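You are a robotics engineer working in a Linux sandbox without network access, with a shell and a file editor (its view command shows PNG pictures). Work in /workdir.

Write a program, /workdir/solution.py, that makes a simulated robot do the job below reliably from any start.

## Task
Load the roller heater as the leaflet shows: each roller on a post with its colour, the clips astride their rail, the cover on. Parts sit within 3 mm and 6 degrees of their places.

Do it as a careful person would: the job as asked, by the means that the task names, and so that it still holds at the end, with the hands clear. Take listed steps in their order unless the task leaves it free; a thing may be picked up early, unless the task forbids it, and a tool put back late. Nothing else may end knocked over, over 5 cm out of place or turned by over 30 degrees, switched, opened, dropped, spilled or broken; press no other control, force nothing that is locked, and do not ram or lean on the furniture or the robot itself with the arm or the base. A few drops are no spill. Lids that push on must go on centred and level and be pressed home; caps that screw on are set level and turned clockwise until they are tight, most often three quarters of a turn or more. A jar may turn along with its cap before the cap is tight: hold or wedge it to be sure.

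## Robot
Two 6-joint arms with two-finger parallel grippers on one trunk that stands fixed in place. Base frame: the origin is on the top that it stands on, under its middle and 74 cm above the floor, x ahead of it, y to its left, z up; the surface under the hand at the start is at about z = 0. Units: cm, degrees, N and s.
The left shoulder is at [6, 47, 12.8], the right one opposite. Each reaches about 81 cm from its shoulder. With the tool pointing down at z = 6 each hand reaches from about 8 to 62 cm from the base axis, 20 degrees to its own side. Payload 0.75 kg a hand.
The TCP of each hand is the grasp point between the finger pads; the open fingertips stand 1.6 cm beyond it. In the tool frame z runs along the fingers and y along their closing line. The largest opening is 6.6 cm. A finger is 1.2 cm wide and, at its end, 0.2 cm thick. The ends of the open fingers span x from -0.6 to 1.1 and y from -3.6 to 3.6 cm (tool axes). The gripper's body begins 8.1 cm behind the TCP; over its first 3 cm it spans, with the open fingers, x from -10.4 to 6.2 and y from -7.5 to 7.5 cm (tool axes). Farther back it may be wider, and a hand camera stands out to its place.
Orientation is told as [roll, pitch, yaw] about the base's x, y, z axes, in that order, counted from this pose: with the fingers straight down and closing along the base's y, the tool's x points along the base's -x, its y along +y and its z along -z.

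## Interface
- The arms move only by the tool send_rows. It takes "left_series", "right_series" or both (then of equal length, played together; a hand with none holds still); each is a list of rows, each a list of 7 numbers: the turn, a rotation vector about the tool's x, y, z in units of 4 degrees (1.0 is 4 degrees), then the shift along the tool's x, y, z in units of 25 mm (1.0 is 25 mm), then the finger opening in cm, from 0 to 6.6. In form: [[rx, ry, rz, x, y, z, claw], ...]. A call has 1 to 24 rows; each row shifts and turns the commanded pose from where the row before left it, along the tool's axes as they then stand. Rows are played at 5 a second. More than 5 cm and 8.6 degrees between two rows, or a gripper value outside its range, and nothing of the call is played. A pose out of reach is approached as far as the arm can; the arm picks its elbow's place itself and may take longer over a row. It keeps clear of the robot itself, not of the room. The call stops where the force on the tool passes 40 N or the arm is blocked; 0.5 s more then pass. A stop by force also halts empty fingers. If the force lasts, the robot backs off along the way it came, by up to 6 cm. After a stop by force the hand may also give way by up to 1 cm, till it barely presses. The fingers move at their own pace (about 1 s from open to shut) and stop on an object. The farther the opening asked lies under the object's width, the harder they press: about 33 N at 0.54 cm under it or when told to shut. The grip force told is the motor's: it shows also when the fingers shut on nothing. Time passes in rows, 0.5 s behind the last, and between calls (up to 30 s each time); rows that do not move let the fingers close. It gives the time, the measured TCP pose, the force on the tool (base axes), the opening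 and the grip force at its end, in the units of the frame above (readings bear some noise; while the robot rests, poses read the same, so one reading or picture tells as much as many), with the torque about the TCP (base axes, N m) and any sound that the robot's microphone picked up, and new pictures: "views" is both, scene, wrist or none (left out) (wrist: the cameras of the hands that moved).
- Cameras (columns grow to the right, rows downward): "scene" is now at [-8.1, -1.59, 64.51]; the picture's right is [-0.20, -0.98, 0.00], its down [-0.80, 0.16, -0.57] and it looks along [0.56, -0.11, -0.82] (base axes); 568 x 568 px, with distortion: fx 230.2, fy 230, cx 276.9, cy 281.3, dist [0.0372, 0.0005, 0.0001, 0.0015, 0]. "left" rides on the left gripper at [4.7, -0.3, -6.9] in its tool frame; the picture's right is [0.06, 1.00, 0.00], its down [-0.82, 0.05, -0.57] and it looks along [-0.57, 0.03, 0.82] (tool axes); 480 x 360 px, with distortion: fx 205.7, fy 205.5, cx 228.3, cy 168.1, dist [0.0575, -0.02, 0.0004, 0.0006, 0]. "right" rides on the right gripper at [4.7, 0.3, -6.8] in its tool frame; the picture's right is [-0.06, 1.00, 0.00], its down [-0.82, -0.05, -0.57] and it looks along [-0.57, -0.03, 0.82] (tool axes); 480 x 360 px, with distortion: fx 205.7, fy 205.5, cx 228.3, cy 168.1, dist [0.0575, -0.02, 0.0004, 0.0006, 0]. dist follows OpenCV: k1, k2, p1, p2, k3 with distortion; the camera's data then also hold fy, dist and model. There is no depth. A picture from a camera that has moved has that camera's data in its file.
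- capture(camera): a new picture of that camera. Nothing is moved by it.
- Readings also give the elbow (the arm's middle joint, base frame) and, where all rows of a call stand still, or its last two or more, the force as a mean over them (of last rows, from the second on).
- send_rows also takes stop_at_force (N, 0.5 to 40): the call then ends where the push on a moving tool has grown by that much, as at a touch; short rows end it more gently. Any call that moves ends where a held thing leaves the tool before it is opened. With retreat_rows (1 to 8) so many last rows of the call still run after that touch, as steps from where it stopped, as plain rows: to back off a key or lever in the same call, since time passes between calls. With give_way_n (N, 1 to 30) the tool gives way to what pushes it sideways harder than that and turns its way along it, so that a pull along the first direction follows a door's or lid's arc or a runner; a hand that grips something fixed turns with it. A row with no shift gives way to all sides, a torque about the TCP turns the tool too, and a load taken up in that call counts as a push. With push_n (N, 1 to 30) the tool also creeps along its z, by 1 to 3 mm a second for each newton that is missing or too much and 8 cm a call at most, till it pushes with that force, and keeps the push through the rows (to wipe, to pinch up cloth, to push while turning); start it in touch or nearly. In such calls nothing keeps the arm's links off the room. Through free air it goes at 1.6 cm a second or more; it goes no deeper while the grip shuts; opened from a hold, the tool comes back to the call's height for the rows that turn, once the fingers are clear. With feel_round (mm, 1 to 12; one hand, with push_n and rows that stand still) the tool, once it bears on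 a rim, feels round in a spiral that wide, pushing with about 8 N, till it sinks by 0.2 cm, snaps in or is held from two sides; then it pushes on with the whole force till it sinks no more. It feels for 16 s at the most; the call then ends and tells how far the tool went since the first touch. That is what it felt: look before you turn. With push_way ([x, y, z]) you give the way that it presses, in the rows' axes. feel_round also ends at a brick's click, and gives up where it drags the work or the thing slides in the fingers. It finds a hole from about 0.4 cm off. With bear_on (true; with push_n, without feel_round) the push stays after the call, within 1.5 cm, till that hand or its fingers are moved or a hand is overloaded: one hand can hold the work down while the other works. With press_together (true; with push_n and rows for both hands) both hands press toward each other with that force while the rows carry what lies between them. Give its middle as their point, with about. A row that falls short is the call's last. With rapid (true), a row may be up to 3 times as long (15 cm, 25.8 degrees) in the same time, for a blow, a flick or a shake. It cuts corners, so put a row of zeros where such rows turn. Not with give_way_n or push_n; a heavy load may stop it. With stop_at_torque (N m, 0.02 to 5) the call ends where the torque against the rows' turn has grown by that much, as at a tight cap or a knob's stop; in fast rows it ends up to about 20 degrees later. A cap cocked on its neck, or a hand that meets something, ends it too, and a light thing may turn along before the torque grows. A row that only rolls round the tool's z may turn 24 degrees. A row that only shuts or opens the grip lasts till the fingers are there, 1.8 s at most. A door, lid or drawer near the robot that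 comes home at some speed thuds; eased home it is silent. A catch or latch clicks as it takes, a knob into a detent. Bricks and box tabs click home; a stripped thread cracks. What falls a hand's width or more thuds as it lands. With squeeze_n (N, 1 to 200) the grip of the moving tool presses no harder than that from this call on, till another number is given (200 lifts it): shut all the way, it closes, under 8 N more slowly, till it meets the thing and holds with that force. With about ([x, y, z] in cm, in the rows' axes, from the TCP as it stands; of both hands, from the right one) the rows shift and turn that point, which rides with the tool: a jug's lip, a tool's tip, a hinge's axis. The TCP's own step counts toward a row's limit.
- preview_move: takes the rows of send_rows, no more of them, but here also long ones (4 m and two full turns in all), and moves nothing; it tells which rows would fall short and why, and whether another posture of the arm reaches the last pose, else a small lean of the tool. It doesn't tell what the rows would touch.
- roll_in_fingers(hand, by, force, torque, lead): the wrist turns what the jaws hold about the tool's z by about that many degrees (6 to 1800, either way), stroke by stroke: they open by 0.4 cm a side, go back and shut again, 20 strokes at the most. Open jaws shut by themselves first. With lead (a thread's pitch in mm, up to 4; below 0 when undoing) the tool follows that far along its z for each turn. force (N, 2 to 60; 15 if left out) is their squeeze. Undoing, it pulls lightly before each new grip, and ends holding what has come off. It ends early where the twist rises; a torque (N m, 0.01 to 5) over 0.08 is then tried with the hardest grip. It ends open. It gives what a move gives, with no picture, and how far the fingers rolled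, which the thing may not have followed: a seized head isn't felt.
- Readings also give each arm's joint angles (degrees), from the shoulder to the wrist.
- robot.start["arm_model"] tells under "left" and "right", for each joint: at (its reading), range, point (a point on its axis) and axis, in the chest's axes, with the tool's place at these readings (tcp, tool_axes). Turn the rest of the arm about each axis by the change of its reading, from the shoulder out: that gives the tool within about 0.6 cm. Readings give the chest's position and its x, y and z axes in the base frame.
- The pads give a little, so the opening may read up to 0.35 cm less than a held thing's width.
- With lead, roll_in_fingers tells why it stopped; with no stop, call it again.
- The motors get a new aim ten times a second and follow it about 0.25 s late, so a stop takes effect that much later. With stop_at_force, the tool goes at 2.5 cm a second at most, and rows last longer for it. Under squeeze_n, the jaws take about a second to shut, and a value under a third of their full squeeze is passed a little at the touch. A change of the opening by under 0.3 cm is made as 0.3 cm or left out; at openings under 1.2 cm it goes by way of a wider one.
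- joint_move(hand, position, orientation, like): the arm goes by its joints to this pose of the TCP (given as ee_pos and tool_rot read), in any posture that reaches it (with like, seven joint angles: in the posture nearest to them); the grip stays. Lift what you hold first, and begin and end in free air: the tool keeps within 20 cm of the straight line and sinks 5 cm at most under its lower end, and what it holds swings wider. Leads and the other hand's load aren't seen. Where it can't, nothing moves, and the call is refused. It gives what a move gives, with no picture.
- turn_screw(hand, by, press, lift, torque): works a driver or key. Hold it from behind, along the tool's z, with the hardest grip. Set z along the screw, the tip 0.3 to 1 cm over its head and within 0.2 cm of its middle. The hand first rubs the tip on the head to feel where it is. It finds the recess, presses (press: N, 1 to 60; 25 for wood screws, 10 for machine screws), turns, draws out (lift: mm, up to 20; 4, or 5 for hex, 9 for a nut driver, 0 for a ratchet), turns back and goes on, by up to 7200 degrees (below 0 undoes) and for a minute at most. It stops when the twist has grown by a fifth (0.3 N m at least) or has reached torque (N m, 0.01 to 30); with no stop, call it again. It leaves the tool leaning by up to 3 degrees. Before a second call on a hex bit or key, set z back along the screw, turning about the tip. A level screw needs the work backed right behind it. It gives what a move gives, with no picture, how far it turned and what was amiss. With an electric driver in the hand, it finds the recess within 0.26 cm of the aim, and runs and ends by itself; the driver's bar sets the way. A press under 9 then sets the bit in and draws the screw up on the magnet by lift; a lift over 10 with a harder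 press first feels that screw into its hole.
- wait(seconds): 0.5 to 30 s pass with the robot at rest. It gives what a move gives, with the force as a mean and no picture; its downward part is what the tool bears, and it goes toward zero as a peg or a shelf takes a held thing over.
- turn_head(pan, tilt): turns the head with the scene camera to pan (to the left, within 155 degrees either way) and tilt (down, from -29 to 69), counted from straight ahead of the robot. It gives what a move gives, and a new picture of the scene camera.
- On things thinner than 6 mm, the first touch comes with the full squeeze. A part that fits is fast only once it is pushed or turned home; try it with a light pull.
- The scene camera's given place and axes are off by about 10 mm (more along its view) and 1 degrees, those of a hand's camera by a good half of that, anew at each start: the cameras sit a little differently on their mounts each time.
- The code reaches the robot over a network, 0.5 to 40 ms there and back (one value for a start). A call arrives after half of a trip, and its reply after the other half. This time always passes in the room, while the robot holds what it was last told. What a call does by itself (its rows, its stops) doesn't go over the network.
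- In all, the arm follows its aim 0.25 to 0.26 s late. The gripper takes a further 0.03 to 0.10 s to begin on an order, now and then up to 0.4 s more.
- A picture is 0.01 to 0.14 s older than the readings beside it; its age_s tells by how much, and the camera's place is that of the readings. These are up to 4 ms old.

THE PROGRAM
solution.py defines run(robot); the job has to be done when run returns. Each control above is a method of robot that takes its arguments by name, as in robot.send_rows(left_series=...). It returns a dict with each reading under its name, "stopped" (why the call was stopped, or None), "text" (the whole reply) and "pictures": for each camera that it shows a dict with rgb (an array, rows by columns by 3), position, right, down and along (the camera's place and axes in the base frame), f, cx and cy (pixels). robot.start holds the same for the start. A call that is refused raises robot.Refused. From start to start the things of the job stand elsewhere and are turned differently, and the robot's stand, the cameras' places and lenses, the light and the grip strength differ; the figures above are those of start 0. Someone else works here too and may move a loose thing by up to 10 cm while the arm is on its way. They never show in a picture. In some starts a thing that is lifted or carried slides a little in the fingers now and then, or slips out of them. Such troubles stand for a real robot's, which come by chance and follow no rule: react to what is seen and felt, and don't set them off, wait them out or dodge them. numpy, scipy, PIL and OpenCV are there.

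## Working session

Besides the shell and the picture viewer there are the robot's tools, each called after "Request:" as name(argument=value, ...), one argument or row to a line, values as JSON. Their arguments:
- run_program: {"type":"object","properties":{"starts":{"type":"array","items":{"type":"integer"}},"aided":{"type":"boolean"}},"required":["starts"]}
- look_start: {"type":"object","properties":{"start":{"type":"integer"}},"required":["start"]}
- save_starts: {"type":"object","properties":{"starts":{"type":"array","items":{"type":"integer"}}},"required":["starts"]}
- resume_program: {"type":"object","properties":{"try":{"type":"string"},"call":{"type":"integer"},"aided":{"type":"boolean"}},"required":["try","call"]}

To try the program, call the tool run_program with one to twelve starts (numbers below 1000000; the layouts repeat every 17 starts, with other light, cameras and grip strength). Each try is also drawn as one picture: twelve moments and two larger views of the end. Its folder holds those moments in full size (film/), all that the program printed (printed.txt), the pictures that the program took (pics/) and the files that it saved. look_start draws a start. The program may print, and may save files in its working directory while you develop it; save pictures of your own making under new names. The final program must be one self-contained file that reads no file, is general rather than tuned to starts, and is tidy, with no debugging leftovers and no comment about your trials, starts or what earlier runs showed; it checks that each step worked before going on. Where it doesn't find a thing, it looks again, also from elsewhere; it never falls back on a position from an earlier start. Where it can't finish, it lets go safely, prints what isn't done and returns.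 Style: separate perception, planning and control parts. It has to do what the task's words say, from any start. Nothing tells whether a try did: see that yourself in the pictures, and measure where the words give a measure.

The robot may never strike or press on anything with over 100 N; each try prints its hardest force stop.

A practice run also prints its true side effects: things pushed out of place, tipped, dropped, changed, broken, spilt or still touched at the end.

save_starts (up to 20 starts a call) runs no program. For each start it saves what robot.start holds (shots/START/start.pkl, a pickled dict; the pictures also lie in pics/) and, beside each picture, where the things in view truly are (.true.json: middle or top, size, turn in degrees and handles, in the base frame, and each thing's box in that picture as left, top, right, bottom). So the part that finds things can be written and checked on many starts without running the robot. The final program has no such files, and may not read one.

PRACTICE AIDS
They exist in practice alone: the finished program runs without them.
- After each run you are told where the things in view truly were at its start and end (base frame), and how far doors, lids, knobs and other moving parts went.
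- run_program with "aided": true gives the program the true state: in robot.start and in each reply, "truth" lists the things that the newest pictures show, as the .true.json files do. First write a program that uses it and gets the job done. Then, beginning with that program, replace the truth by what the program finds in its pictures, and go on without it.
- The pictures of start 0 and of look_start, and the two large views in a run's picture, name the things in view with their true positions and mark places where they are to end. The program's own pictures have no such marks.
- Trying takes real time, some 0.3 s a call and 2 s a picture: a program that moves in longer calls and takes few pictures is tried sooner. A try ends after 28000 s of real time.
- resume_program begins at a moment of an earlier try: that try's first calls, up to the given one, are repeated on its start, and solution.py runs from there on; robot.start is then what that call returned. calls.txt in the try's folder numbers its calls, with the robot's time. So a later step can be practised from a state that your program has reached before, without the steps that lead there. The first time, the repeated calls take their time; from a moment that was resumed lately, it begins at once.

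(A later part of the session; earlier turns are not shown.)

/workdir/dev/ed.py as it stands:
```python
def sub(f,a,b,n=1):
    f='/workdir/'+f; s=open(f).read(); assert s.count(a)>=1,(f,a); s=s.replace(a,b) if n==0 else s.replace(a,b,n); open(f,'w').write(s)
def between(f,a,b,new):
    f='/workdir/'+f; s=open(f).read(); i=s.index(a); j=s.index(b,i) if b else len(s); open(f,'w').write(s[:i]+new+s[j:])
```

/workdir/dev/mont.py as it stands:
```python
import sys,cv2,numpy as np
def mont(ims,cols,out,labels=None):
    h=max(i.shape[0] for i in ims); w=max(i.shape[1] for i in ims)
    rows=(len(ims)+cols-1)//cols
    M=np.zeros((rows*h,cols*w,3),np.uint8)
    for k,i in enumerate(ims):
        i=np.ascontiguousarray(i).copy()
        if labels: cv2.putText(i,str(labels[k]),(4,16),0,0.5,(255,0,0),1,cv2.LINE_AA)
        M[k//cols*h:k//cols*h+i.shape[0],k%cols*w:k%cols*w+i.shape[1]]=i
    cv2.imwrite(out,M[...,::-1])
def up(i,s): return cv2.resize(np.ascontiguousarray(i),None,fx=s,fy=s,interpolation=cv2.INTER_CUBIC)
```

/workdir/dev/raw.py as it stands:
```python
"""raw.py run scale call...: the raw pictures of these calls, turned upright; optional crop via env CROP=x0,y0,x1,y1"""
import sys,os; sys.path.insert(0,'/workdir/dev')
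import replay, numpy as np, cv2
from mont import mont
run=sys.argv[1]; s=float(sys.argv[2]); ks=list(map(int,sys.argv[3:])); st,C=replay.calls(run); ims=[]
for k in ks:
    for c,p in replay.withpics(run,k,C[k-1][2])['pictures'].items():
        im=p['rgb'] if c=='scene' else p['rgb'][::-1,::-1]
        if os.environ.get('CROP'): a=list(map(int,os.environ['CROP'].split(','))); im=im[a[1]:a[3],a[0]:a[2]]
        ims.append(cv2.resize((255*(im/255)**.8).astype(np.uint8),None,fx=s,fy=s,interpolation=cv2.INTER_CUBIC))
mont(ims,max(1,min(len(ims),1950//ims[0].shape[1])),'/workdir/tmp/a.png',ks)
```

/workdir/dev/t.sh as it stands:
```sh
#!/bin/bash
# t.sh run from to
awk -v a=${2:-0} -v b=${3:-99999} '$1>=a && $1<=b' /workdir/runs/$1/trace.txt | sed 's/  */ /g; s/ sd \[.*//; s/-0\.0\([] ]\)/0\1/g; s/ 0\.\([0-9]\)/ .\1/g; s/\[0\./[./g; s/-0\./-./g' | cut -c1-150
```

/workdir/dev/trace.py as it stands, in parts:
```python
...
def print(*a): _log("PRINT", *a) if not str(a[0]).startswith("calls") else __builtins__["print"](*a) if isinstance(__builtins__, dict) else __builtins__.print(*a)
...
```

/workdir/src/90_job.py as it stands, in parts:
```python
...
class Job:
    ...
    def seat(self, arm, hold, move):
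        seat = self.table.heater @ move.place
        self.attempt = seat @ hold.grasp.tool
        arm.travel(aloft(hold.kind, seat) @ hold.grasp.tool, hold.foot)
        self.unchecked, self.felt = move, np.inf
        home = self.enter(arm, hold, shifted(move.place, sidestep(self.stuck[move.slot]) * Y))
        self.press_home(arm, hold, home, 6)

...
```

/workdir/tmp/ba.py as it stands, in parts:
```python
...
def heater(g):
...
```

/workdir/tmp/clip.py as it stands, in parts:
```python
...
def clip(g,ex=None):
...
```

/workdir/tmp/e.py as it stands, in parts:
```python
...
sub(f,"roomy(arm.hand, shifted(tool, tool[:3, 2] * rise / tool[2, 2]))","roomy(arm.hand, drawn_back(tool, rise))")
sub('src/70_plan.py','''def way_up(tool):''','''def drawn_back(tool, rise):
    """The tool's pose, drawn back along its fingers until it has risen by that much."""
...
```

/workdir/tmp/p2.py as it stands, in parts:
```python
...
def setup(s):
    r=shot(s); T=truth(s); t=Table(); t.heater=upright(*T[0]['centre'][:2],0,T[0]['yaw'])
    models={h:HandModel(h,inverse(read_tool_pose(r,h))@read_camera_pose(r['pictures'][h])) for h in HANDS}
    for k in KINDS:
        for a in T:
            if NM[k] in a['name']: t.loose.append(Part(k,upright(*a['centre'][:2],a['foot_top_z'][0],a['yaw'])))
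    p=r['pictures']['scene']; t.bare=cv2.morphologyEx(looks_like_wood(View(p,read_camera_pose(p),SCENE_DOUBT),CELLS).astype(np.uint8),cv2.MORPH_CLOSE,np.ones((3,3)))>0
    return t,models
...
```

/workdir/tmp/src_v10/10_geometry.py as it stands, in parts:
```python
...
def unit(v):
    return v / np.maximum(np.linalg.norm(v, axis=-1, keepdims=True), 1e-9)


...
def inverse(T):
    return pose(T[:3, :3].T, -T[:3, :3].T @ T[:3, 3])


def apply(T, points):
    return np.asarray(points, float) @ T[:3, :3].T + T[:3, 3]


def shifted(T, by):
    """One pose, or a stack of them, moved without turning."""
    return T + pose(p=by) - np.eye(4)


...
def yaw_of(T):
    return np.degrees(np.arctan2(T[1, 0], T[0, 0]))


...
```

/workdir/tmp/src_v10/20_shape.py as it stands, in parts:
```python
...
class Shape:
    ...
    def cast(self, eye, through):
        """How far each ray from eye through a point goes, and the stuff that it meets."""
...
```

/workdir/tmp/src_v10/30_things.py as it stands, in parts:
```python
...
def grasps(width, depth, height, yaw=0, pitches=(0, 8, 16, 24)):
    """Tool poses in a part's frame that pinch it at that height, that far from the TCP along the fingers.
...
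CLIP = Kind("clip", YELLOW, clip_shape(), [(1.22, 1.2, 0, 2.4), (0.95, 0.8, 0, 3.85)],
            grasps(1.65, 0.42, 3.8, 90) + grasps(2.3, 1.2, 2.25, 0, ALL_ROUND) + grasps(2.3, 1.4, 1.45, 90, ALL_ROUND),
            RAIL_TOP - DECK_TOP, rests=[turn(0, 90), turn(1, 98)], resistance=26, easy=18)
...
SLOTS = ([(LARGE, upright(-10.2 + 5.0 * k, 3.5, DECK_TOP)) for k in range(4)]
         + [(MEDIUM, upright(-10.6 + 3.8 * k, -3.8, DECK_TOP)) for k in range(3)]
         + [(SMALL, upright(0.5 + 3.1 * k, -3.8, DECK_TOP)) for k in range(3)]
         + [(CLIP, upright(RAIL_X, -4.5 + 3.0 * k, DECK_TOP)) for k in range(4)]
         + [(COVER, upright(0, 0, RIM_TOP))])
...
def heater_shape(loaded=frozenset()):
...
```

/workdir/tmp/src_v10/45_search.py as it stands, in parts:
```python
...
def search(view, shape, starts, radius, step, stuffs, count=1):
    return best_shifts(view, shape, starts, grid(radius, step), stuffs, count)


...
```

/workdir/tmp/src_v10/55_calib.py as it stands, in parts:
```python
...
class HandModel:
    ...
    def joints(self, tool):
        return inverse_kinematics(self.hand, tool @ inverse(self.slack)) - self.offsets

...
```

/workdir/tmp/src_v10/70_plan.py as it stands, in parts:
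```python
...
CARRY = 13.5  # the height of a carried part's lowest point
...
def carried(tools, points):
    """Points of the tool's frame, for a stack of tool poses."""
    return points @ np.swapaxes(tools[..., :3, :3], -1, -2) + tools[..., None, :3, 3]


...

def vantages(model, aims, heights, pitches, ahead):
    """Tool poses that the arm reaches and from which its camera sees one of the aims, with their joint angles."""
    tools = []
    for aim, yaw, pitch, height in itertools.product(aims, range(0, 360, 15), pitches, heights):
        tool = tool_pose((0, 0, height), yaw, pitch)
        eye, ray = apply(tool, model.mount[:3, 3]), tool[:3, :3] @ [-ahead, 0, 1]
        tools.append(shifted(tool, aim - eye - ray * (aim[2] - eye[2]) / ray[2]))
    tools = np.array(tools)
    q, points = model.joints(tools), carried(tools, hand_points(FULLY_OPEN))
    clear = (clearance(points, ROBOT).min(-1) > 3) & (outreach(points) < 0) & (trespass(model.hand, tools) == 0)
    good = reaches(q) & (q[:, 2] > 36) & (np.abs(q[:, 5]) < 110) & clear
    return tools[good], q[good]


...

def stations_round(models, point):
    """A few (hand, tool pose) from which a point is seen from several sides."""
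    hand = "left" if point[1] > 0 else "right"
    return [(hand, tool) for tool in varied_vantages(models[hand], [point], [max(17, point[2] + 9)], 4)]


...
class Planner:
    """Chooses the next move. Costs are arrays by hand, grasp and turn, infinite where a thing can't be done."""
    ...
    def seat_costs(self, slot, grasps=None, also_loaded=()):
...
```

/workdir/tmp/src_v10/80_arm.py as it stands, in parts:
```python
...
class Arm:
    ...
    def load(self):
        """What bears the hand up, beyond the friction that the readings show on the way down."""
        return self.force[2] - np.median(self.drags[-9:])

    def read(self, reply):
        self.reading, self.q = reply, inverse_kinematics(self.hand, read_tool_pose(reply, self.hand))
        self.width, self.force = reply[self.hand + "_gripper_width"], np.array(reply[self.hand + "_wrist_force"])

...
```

```bash
cd /workdir && dev/t.sh 042_start127 440 475 | sed 's/ b-\?[0-9.]* / /; s/ w 1\.[0-9]*//' | cut -c1-125 | grep -v "^ *44[0-9] go"; python dev/raw.py 042_start127 1.3 474 527 583 645 700 2>&1 | tail -1
```

```text
 450 go r [39.65 2.26 6.92] miss [-.2 .1 .1] [-.05 .03 -.24] P1.4 L[-.06 .17 .04] F [-6 -7 4]
 451 go r [39.65 2.26 6.92] miss [.0 0 -.1] [-.05 .02 -.25] P2.8 L[-.07 -.56 -.03] F [-10 -14 3]
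 452 go r [39.60 2.30 6.63] miss [-.1 0 -.1] [.00 -.01 .04] P4.3 L[-.03 .05 -.23] F [10 11 11]
 453 go r [39.61 2.30 6.58] miss [-.2 .1 -.2] [-.01 -.01 -.20] P4.1 L[-.04 .09 -.27] F [6 4 12]
 454 go r [39.60 2.31 6.54] miss [.0 .4 .0] [.01 -.03 -.17] P5.3 L[.14 .09 .14] F [-5 -8 7]
 455 go r [39.62 2.31 6.54] miss [.0 .4 .1] [-.01 -.03 -.17] P6.2 L[.13 .08 .24] F [-5 -6 7]
 456 go r [39.61 2.31 6.53] miss [-.3 -.2 .1] [-.01 -.03 -.16] P7.2 L[-.11 -.02 -.03] F [-9 -10 6]
 457 go r [39.60 2.30 6.49] miss [.0 .2 -.3] [-.00 -.01 -.12] P8.2 L[.05 -.24 -.15] F [0 0 10]
 457 pressed to 26 N, left .12 miss [-.00 -.01] push 9 max 9
 458 go r [39.60 2.22 6.28] miss [.1 .2 -.3] [.00 .07 -.04] P8.9 L[.00 .08 -.31] F [6 7 15]
 459 go r [39.60 2.17 6.02] miss [.1 .0 -.1] [.00 .12 .01] P9.1 L[-.05 .24 -.11] F [1 1 12]
 460 go r [39.63 2.12 5.71] miss [.3 -.1 .2] [-.03 .16 .06] P9.1 L[-.05 .05 .24] F [-10 -13 8]
 461 go r [39.65 2.13 5.69] miss [.2 0 .0] [-.05 .15 -.24] P8.7 L[-.10 -.23 .12] F [-6 -9 12]
 462 go r [39.66 2.27 5.59] miss [-.1 .2 -.3] [-.05 .02 -.14] P10.1 L[-.03 -.07 -.28] F [-2 -5 13]
 463 go r [39.64 2.28 5.57] miss [-.1 .2 -.3] [-.04 .01 -.24] P11.0 L[-.03 -.20 -.30] F [1 1 17]
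 464 go r [39.56 2.26 4.99] miss [.2 -.1 -.2] [.05 .03 .33] P12.4 L[.00 .17 -.25] F [11 12 19]
 464 pressed to 26 N, left -.15 miss [.05 .03] push 10 max 12
 465 go r [39.56 2.26 4.99] miss [.1 .1 -.2] [.04 .03 -.25] P10.4 L[.04 -.22 .00] F [2 -1 17]
 466 go r [39.60 2.26 5.00] miss [0 .1 .1] [.01 .02 -.25] P11.9 L[.03 .04 .13] F [1 0 18]
 467 go r [39.60 2.26 4.99] miss [0 .1 -.1] [.01 .02 -.25] P13.4 L[.01 -.06 -.07] F [-8 -10 14]
 468 go r [39.60 2.27 4.98] miss [-.1 .1 -.1] [.01 .02 -.24] P14.9 L[-.02 .07 -.15] F [2 2 19]
 469 go r [39.60 2.26 4.98] miss [-.1 .1 -.1] [.01 .03 -.25] P16.4 L[-.02 .11 -.17] F [6 6 24]
 470 go r [39.60 2.26 4.98] miss [-.1 .1 -.1] [.01 .03 -.25] P17.9 L[-.02 .11 -.17] F [6 6 25]
 470 pressed to 18 N, left .76 miss [.01 .03] push 19 max 19
 471 go r [39.61 2.35 9.42] miss [.4 .2 -.1] [.02 -.02 -.19] F [-11 -15 -9]
 472 fingers 2.38 -> 2.38
 473 go r [39.58 2.80 14.58] miss [-.2 .4 -.1] [-.03 -.07 -.08] F [-13 -17 -6] w 2.38
 473 CHECK_SEATED
 474 fit heater 47/47 s0.00 at [30.01 -3.76 .03] yaw 8.8 tilt .0 d [0 0 -.1][.00 -.00 .03]
 474 fit clip 109/126 s0.85 at [39.61 2.17 5.47] yaw 9.1 tilt 1.5 d [-1.4 .5 .4][-.01 -.10 .44]
 474 SITS 13 [-1.4 .5 .4][-.01 -.10 .44]
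 474 PLAN ('right', 'clip', '[27.0 -35.4 2.4]', 'grasp', 2, 'pitch 16', 'slot', 12, '[10.4 1.5 5.0]', 'tilt 0', 'cost 2.2')
 474 PICK
 475 go r [27.20 -38.51 16.03] miss [.1 .9 -.1] [-.06 -.14 -.24] F [9 2 1] w 3.49
```

View /workdir/tmp/a.png

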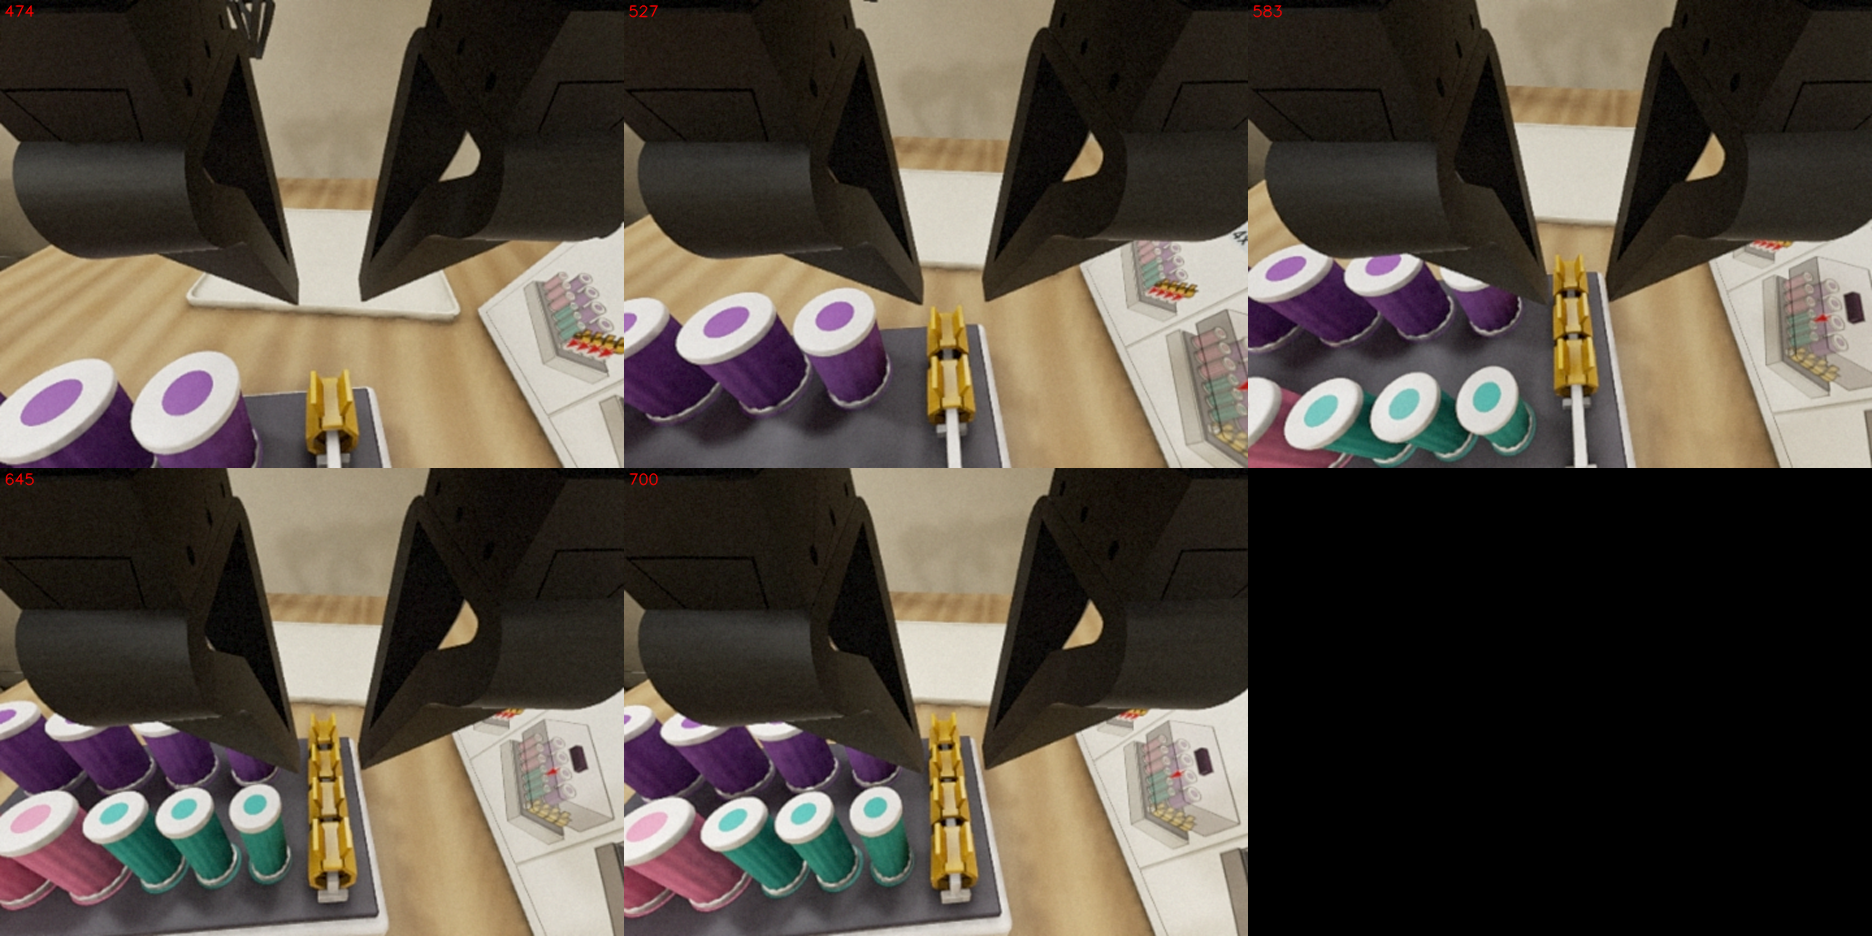

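```bash
cd /workdir && python - <<'E'
import glob,re,numpy as np
out=[]
for f in sorted(glob.glob('runs/03[89]*/trace.txt')+glob.glob('runs/04*/trace.txt')):
    L=open(f).read().split('\n'); kind=None
    for i,l in enumerate(L[:-3]):
        m=re.search(r"PLAN \('(\w+)', '(\w+).*'held'.*pitch (\d+).*'slot', (\w+)",l)
        if m: kind=m.groups()
        if 'pressed to' in l and ' go ' in L[i+1] and 'fingers' in L[i+2]:
            m=re.search(r'miss \[.*?\] \[(\S+) (\S+) (\S+)\].*F \[(\S+) (\S+) (\S+)\]',L[i+1])
            out.append((kind[1],float(m[3]),float(m[6]),f.split('/')[1][9:],L[i+1].split()[0],kind[2],kind[3]))
for k in ('large','medium','small','clip','cover'):
    v=sorted((o for o in out if o[0]==k),key=lambda o:o[1]); a=np.array([o[1] for o in v])
    print(k,len(v),np.percentile(a,[0,5,25,50,75,95,100]).round(2),[o[1:] for o in v[:6]])
E
```

```text
large 111 [-0.55 -0.31 -0.06 -0.01  0.    0.02  0.03] [(-0.55, -6.0, '114', '116', '24', '2'), (-0.51, -5.0, '121', '127', '24', '2'), (-0.39, -5.0, '122', '225', '8', '3'), (-0.37, -5.0, '114', '194', '16', '0'), (-0.36, -4.0, '103', '123', '16', '2'), (-0.32, -5.0, '119', '166', '16', '2')]
medium 89 [-0.38 -0.21 -0.03 -0.01  0.    0.01  0.03] [(-0.38, -5.0, '127', '260', '24', '5'), (-0.29, -6.0, '89', '310', '8', '5'), (-0.28, -6.0, '124', '328', '8', '6'), (-0.25, -5.0, '98', '293', '8', '6'), (-0.22, -5.0, '112', '226', '0', '4'), (-0.2, -5.0, '103', '274', '8', '6')]
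small 86 [-0.53 -0.19 -0.02 -0.01 -0.    0.02  0.05] [(-0.53, -6.0, '126', '331', '8', '8'), (-0.25, -5.0, '113', '361', '24', '7'), (-0.22, -6.0, '121', '420', '8', '7'), (-0.21, -2.0, '102', '501', '8', '9'), (-0.2, -5.0, '121', '345', '8', '9'), (-0.17, -6.0, '89', '395', '16', '8')]
clip 151 [-0.19 -0.05 -0.02 -0.01  0.    0.01  0.03] [(-0.19, -9.0, '127', '471', '24', '13'), (-0.13, -8.0, '127', '580', '8', '11'), (-0.07, 6.0, '107', '482', '16', '10'), (-0.06, -3.0, '124', '739', '24', '13'), (-0.05, 7.0, '124', '534', '16', '10'), (-0.05, -3.0, '124', '635', '8', '11')]
cover 28 [-0.29 -0.19 -0.03 -0.01  0.    0.01  0.01] [(-0.29, -7.0, '109', '648', '8', '14'), (-0.22, -10.0, '98', '723', '16', '14'), (-0.14, -9.0, '122', '683', '0', '14'), (-0.13, -6.0, '119', '748', '0', '14'), (-0.07, -8.0, '116', '680', '16', '14'), (-0.07, -9.0, '123', '687', '0', '14')]
```

```bash
cd /workdir && python - <<'E'
import glob,re,numpy as np
out=[]
for f in sorted(glob.glob('runs/03[89]*/trace.txt')+glob.glob('runs/04*/trace.txt')):
    for l in open(f):
        m=re.search(r'^\s*(\d+)\s+SITS (\d+) \[(\S+) (\S+) \S+\]\[(\S+) (\S+) (\S+)\]',l)
        if m: out.append((int(m[2]),float(m[7]),round(float(np.hypot(float(m[3]),float(m[4]))),1),round(float(np.hypot(float(m[5]),float(m[6]))),2),f.split('/')[1][9:],m[1]))
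for name,sl in (('large',range(4)),('medium',range(4,7)),('small',range(7,10)),('cover',[14])):
    v=[o for o in out if o[0] in sl]; a=np.array([o[1:4] for o in v])
    print(name,len(v),'z',np.percentile(a[:,0],[0,5,50,95,100]).round(2),'tilt',np.percentile(a[:,1],[50,95,100]).round(1),'off',np.percentile(a[:,2],[50,95,100]).round(2))
E
python -c "
import json;print(json.load(open('/workdir/shots/0/pics/000_scene.true.json'))['things'][0])"; cat tmp/p2.py | head -40
```

```text
large 108 z [-0.1  -0.08 -0.01  0.08  0.17] tilt [1.  1.6 1.9] off [0.09 0.18 0.2 ]
medium 81 z [0.04 0.07 0.17 0.29 0.37] tilt [0.4 0.8 1. ] off [0.08 0.16 0.18]
small 81 z [-0.14 -0.1   0.05  0.31  0.5 ] tilt [0.3 0.8 1.2] off [0.06 0.12 0.15]
cover 28 z [-0.21 -0.19 -0.13 -0.04  0.33] tilt [0.3 0.8 0.9] off [0.08 0.17 0.82]
{'name': 'roller heater', 'centre': [23.9, -9.5, 4.8], 'size': [27.0, 15.0, 9.6], 'yaw': 87.0, 'tilt': 0, 'foot_top_z': [0.0, 9.6], 'box': [238, 284, 335, 344]}
import sys; sys.path.insert(0,'dev')
from load import *
NM=dict(zip(KINDS,('large','medium','small','clip','cover')))
def setup(s):
    r=shot(s); T=truth(s); t=Table(); t.heater=upright(*T[0]['centre'][:2],0,T[0]['yaw'])
    models={h:HandModel(h,inverse(read_tool_pose(r,h))@read_camera_pose(r['pictures'][h])) for h in HANDS}
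    for k in KINDS:
        for a in T:
            if NM[k] in a['name']: t.loose.append(Part(k,upright(*a['centre'][:2],a['foot_top_z'][0],a['yaw'])))
    p=r['pictures']['scene']; t.bare=cv2.morphologyEx(looks_like_wood(View(p,read_camera_pose(p),SCENE_DOUBT),CELLS).astype(np.uint8),cv2.MORPH_CLOSE,np.ones((3,3)))>0
    return t,models
def lean(model,kind,place,g):
    T=aloft(kind,place); tool=T@g.tool; L=within_reach(model,tool,T[:3,3]); return kind.span(L@inverse(g.tool))[0]
def sim(t,models,until=15):
    P=Planner(models,t); out=[]; n=0
    while len(t.loaded)<until:
        m=P.next_move(); n+=1
        if m is None or n>60: out.append('STUCK %s'%t.open_slots()); break
        k=m.part.kind
        if not t.hold:
            t.loose.remove(m.part); t.hold=Hold(k,m.hand,m.grasp,m.part.place@m.pick_turn); low=lean(models[m.hand],k,t.hold.origin,m.grasp); pc=m.cost; continue
        pl=m.place if m.slot is None else t.heater@m.place; low=min(low,lean(models[m.hand],k,pl,m.grasp))
        out.append('%s%s:%.0f%s/%.1f%s'%(m.hand[0],m.slot if m.slot is not None else '(%d,%d,t%.0f)'%(*m.place[:2,3],tilt_of(m.place)),180-tilt_of(m.grasp.tool),'m'*m.grasp.makeshift,pc,' LOW%.1f'%low if low<12.3 else ''))
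        t.hold=None
        if m.slot is None: t.loose.append(Part(k,m.place))
        else: t.loaded|={m.slot}
    return out
if __name__=='__main__':
  for s in map(int,sys.argv[1:]):
    t,models=setup(s); t0=time.time(); n=len(t.loose); out=sim(t,models)
    print(s,n,'%.0fs'%(time.time()-t0),' '.join(out),flush=True)
```

```bash
cd /workdir && python - <<'E'
import sys; sys.path.insert(0,'dev')
from ed import *
sub('src/70_plan.py','''def vantages(model, aims, heights, pitches, ahead):''','''def vantages(model, aims, heights, pitches, ahead, asides=(0,)):''')
sub('src/70_plan.py','''    for aim, yaw, pitch, height in itertools.product(aims, range(0, 360, 15), pitches, heights):''','''    for aim, yaw, pitch, height, aside in itertools.product(aims, range(0, 360, 15), pitches, heights, asides):''')
sub('src/70_plan.py','''@ [-ahead, 0, 1]''','''@ [-ahead, aside, 1]''')
sub('src/70_plan.py','''def stations_round(''','''def side_vantages(model, heater, seat, q_now):
    """Tool poses from which the camera sees a clip's seat from beyond the heater's end, the best first."""
    aim = apply(seat, CLIP.shape.middle)
    tools, q = vantages(model, [aim], [CARRY + 2], (0, 12, 24), 0.2, (-0.7, -0.35, 0, 0.35, 0.7))
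    sights = unit(carried(tools, model.mount[None, :3, 3])[:, 0] - aim) @ heater[:3, :3]
    cost = np.abs(sights[:, 0] - 0.7) + 0.3 * np.abs(sights[:, 1]) + np.abs(q - q_now).max(1) / 600
    return tools[np.argsort(cost)]


def stations_round(''')
E
cat > tmp/p3.py <<'E'
import sys; sys.path.insert(0,'tmp')
from p2 import *
for s in range(17):
    t,models=setup(s); t.loaded=frozenset(range(10)); t.loose=[p for p in t.loose if not p.kind.round]; P=Planner(models,t); out=[]
    for slot in (10,13):
        c=P.seat_costs(slot); h,g,k=np.unravel_index(c.argmin(),c.shape); m=models['right']; c=c[1]; g,k=np.unravel_index(c.argmin(),c.shape)
        tool=t.seat(slot)@CLIP.turns[k]@CLIP.grasps[g].tool; q=m.joints(shifted(tool,5*Z)); t0=time.time()
        T=side_vantages(m,t.heater,t.seat(slot),q); dt=time.time()-t0
        if not len(T): out.append('NONE'); continue
        e=apply(T[0],m.mount[:3,3])-apply(t.seat(slot),CLIP.shape.middle)
        out.append('%s d%.0f dq%.0f n%d'%(np.round(unit(e)@t.heater[:3,:3],2),np.linalg.norm(e),np.abs(m.joints(T[0])-q).max(),len(T)))
    print(s,'yaw %.0f'%yaw_of(t.heater),t.seat(10)[:2,3].round(),*out,'%.2fs'%dt)
E
python tmp/p3.py
```

```text
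0 yaw 87 [29.  1.] [0.3  0.56 0.77] d17 dq23 n147 [0.3  0.39 0.87] d16 dq24 n144 0.05s
1 yaw 179 [11. -2.] [0.47 0.57 0.67] d19 dq110 n91 [0.58 0.01 0.82] d16 dq112 n127 0.05s
2 yaw -155 [12. -8.] [0.64 0.37 0.67] d19 dq29 n137 [0.65 0.06 0.76] d19 dq49 n151 0.05s
3 yaw 165 [19.  4.] [ 0.64 -0.01  0.77] d17 dq73 n129 [ 0.57 -0.14  0.81] d19 dq39 n162 0.05s
4 yaw -8 [36. -8.] [ 0.71 -0.22  0.67] d19 dq37 n177 [ 0.5  -0.54  0.67] d19 dq19 n106 0.05s
5 yaw 142 [25. 10.] [0.49 0.55 0.67] d19 dq12 n78 [0.63 0.08 0.77] d17 dq60 n138 0.05s
6 yaw 174 [16.  5.] [0.49 0.09 0.87] d16 dq46 n96 [ 0.47 -0.17  0.87] d16 dq79 n140 0.05s
7 yaw -84 [ 24. -11.] [ 0.71 -0.21  0.67] d19 dq31 n206 [ 0.65 -0.07  0.76] d19 dq35 n189 0.05s
8 yaw 9 [41. -6.] [ 0.38 -0.51  0.77] d17 dq17 n137 [ 0.06 -0.57  0.82] d16 dq8 n76 0.05s
9 yaw 9 [ 35. -18.] [ 0.74 -0.05  0.67] d19 dq47 n206 [ 0.7  -0.24  0.67] d19 dq36 n187 0.05s
10 yaw -8 [40. -4.] [ 0.51 -0.38  0.77] d17 dq34 n125 [ 0.23 -0.7   0.67] d19 dq72 n49 0.05s
11 yaw -86 [ 25. -22.] [ 0.65 -0.05  0.76] d19 dq52 n168 [ 0.65 -0.05  0.76] d19 dq43 n204 0.05s
12 yaw -16 [ 40. -22.] [0.64 0.02 0.77] d17 dq67 n189 [ 0.49 -0.03  0.87] d17 dq50 n157 0.05s
13 yaw 148 [26. 10.] [0.55 0.5  0.67] d19 dq12 n68 [0.72 0.16 0.67] d19 dq44 n144 0.05s
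14 yaw -2 [43. -8.] [ 0.42 -0.39  0.82] d16 dq52 n128 [ 0.19 -0.61  0.77] d17 dq9 n64 0.05s
15 yaw -91 [ 25. -11.] [0.65 0.01 0.76] d19 dq47 n206 [0.65 0.01 0.76] d19 dq43 n190 0.05s
16 yaw -94 [ 25. -20.] [ 0.74 -0.08  0.67] d19 dq56 n173 [ 0.69 -0.27  0.67] d19 dq29 n203 0.05s
```

```bash
cd /workdir && python - <<'E'
import sys; sys.path.insert(0,'dev')
from ed import *
between('src/70_plan.py','def side_vantages(','def stations_round(','''def side_stations(models, heater, point, busy):
    """Two (hand, tool pose) from which a point of the rail is seen from beyond the heater's end, the better first."""
    stations = []
    for hand, model in models.items():
        tools, q = vantages(model, [point], [CARRY + 2], (0, 12, 24), 0.2, (-0.7, -0.35, 0, 0.35, 0.7))
        sights = unit(carried(tools, model.mount[None, :3, 3])[:, 0] - point) @ heater[:3, :3]
        costs = np.abs(sights[:, 0] - 0.7) + 0.3 * np.abs(sights[:, 1]) + np.abs(q[:, 5]) / 700 + 0.25 * (hand != busy)
        stations += [(costs[k], hand, tools[k]) for k in np.argsort(costs)[:1]]
    return [(hand, tool) for _, hand, tool in sorted(stations, key=lambda station: station[0])]


''')
E
cat > tmp/p3.py <<'E'
import sys; sys.path.insert(0,'tmp')
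from p2 import *
for s in range(17):
    t,models=setup(s); out=[]
    for slot in (10,12,13):
        p=apply(t.seat(slot),CLIP.shape.middle); S=side_stations(models,t.heater,p,'right')
        for h,T in S[:1]:
            e=apply(T,models[h].mount[:3,3])-p
            out.append('%s%s d%.0f'%(h[0],np.round(unit(e)@t.heater[:3,:3],1),np.linalg.norm(e)))
    print(s,'yaw %.0f'%yaw_of(t.heater),*out)
E
python tmp/p3.py
```

```text
0 yaw 87 l[ 0.7 -0.   0.7] d19 l[ 0.7 -0.   0.7] d19 l[ 0.7 -0.2  0.7] d19
1 yaw 179 r[0.5 0.6 0.7] d19 r[0.5 0.3 0.8] d17 r[0.6 0.  0.8] d16
2 yaw -155 r[0.6 0.4 0.7] d19 r[0.7 0.  0.7] d19 r[0.7 0.1 0.8] d19
3 yaw 165 r[ 0.6 -0.   0.8] d17 r[0.6 0.  0.8] d19 r[ 0.6 -0.1  0.8] d19
4 yaw -8 r[ 0.7 -0.2  0.7] d19 r[ 0.6 -0.4  0.7] d19 r[ 0.5 -0.5  0.7] d19
5 yaw 142 l[0.7 0.2 0.7] d19 r[0.6 0.2 0.8] d17 r[0.6 0.1 0.8] d17
6 yaw 174 r[0.5 0.1 0.9] d16 r[ 0.6 -0.3  0.8] d19 r[ 0.5 -0.2  0.9] d16
7 yaw -84 r[ 0.7 -0.   0.7] d19 r[ 0.7 -0.   0.7] d19 r[ 0.7 -0.   0.7] d19
8 yaw 9 r[ 0.4 -0.5  0.8] d17 r[ 0.2 -0.6  0.8] d17 l[0.5 0.4 0.8] d17
9 yaw 9 r[ 0.7 -0.1  0.7] d19 r[ 0.7 -0.2  0.7] d19 r[ 0.7 -0.2  0.7] d19
10 yaw -8 r[ 0.5 -0.4  0.8] d17 r[ 0.3 -0.7  0.7] d19 r[ 0.2 -0.7  0.7] d19
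11 yaw -86 r[ 0.7 -0.   0.8] d19 r[ 0.7 -0.   0.8] d19 r[ 0.7 -0.   0.8] d19
12 yaw -16 r[0.6 0.  0.8] d17 r[ 0.5 -0.   0.9] d17 r[ 0.5 -0.   0.9] d17
13 yaw 148 l[0.7 0.1 0.7] d19 r[0.7 0.3 0.7] d19 r[0.7 0.2 0.7] d19
14 yaw -2 r[ 0.4 -0.4  0.8] d16 r[ 0.2 -0.6  0.8] d17 r[ 0.2 -0.6  0.8] d17
15 yaw -91 r[0.7 0.1 0.7] d19 r[0.7 0.1 0.7] d19 r[0.7 0.  0.8] d19
16 yaw -94 r[0.7 0.  0.8] d19 r[ 0.7 -0.1  0.7] d19 r[0.7 0.  0.8] d19
```

```bash
cd /workdir && python - <<'E'
import sys; sys.path.insert(0,'dev')
from ed import *
between('src/70_plan.py','def side_stations(','def stations_round(','''def side_stations(models, table, slot, busy):
    """For each hand a (hand, tool pose) from which a clip's seat is seen across the rail, the better first."""
    stations, corners = [], CLIP.corners(SLOTS[slot][1])
    for hand, model in models.items():
        tools, q = vantages(model, [apply(table.heater, corners.mean(0))], [CARRY + 2], (0, 12, 24), 0.2,
                            (-0.7, -0.35, 0, 0.35, 0.7))
        eyes = apply(inverse(table.heater), carried(tools, model.mount[None, :3, 3])[:, 0])
        free = [(heater_shape(table.loaded).cast(eye, corners)[0] > np.linalg.norm(corners - eye, axis=1) - 1).mean()
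                for eye in eyes]
        across, along, _ = np.abs(unit(eyes - corners.mean(0))).T
        costs = 0.15 * along + np.abs(q[:, 5]) / 1500 + 0.15 * (hand != busy) - np.square(free) * across.clip(0, 0.65)
        stations += [(costs[k], hand, tools[k]) for k in np.argsort(costs)[:1]]
    return [(hand, tool) for _, hand, tool in sorted(stations, key=lambda station: station[0])]


''')
E
cat > tmp/p3.py <<'E'
import sys; sys.path.insert(0,'tmp')
from p2 import *
for s in range(17):
    t,models=setup(s); out=[]; t0=time.time()
    for slot in (10,11,12,13):
        t.loaded=frozenset(range(14))-{slot}
        p=apply(t.seat(slot),CLIP.shape.middle); S=side_stations(models,t,slot,'right')
        for h,T in S[:1]:
            e=apply(T,models[h].mount[:3,3])-p
            out.append('%s(%.1f %.1f)'%(h[0],*(unit(e)@t.heater[:3,:3])[:2]))
    print(s,'yaw %.0f'%yaw_of(t.heater),*out,'%.1fs'%(time.time()-t0))
E
python tmp/p3.py
```

```text
0 yaw 87 r(-0.5 -0.3) r(-0.6 -0.0) r(-0.6 -0.2) r(-0.6 0.4) 0.6s
1 yaw 179 r(-0.5 -0.3) r(-0.6 -0.0) r(-0.6 -0.2) r(-0.7 0.3) 0.5s
2 yaw -155 r(0.6 0.2) r(0.6 0.0) r(0.7 0.0) r(0.6 0.1) 0.5s
3 yaw 165 r(0.6 -0.0) r(-0.6 -0.0) r(0.6 0.0) r(-0.7 0.3) 0.5s
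4 yaw -8 r(0.7 -0.2) r(-0.6 0.1) r(-0.7 -0.2) r(-0.6 0.1) 0.5s
5 yaw 142 l(0.7 -0.0) r(-0.6 0.1) r(-0.7 -0.2) r(-0.6 0.2) 0.5s
6 yaw 174 r(0.5 -0.0) r(-0.6 0.1) r(-0.7 -0.1) r(-0.6 0.3) 0.5s
7 yaw -84 r(0.7 -0.0) r(0.7 -0.0) r(0.7 -0.0) r(0.7 -0.0) 0.5s
8 yaw 9 r(-0.5 -0.4) r(-0.7 -0.0) r(-0.7 -0.2) r(-0.6 0.1) 0.5s
9 yaw 9 r(0.6 0.1) r(-0.7 -0.0) r(-0.7 -0.2) r(-0.6 0.3) 0.5s
10 yaw -8 r(-0.6 -0.4) r(-0.7 0.2) r(-0.7 -0.2) r(-0.5 -0.4) 0.5s
11 yaw -86 r(0.6 -0.0) r(0.6 -0.0) r(0.6 -0.0) r(0.6 -0.0) 0.5s
12 yaw -16 r(0.6 0.0) r(-0.6 -0.0) r(-0.7 -0.1) r(-0.6 0.1) 0.5s
13 yaw 148 l(0.7 0.1) r(-0.7 0.1) r(-0.6 -0.0) r(0.7 0.2) 0.6s
14 yaw -2 r(-0.5 -0.3) r(-0.6 -0.0) r(-0.7 -0.2) r(-0.5 -0.3) 0.5s
15 yaw -91 r(0.7 0.1) r(0.7 0.1) r(0.6 0.0) r(0.6 0.0) 0.5s
16 yaw -94 r(0.6 0.0) r(0.6 0.0) r(0.6 0.0) r(0.6 0.0) 0.5s
```

```bash
cd /workdir && python - <<'E'
import glob,re,numpy as np
out=[]
for f in sorted(glob.glob('runs/03[89]*/trace.txt')+glob.glob('runs/04*/trace.txt')):
    for l in open(f):
        m=re.search(r'pressed to (\d+) N, left (\S+)',l)
        if m: felt=round(float(m[2])-.8,2)
        m=re.search(r'^\s*(\d+)\s+SITS (\d+) \[(\S+) (\S+) \S+\]\[(\S+) (\S+) (\S+)\]',l)
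        if m: out.append((int(m[2]),felt,float(m[7]),round(float(np.hypot(float(m[3]),float(m[4]))),1),round(float(np.hypot(float(m[5]),float(m[6]))),2),f.split('/')[1][9:],m[1]))
for name,sl in (('large',range(4)),('medium',range(4,7)),('small',range(7,10)),('cover',[14])):
    v=[o for o in out if o[0] in sl]; a=np.array([o[1:4] for o in v])
    print(name,len(v),'felt',np.percentile(a[:,0],[0,5,50,95,100]).round(2),'mix',np.percentile(.6*a[:,0]+.4*a[:,1],[0,5,50,95,100]).round(2),sorted(v,key=lambda o:-o[1]-o[2])[:2])
E
```

```text
large 108 felt [-0.39 -0.16 -0.08 -0.    0.03] mix [-0.21 -0.12 -0.06  0.02  0.05] [(0, -0.04, 0.17, 1.6, 0.17, '114', '197'), (2, 0.03, 0.08, 1.4, 0.2, '101', '117')]
medium 81 felt [-0.16 -0.12 -0.01  0.08  0.09] mix [-0.04 -0.02  0.07  0.15  0.16] [(5, 0.02, 0.37, 0.4, 0.07, '121', '314'), (5, 0.01, 0.37, 0.0, 0.05, '94', '403')]
small 81 felt [-0.23 -0.15 -0.08  0.02  0.25] mix [-0.15 -0.12 -0.01  0.11  0.19] [(9, -0.01, 0.5, 0.3, 0.12, '113', '469'), (7, 0.19, 0.19, 0.6, 0.04, '121', '423')]
cover 28 felt [-0.2  -0.18 -0.12 -0.08  0.28] mix [-0.2  -0.17 -0.12 -0.07  0.3 ] [(14, 0.28, 0.33, 0.9, 0.82, '117', '667'), (14, -0.08, -0.04, 0.4, 0.14, '98', '726')]
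```

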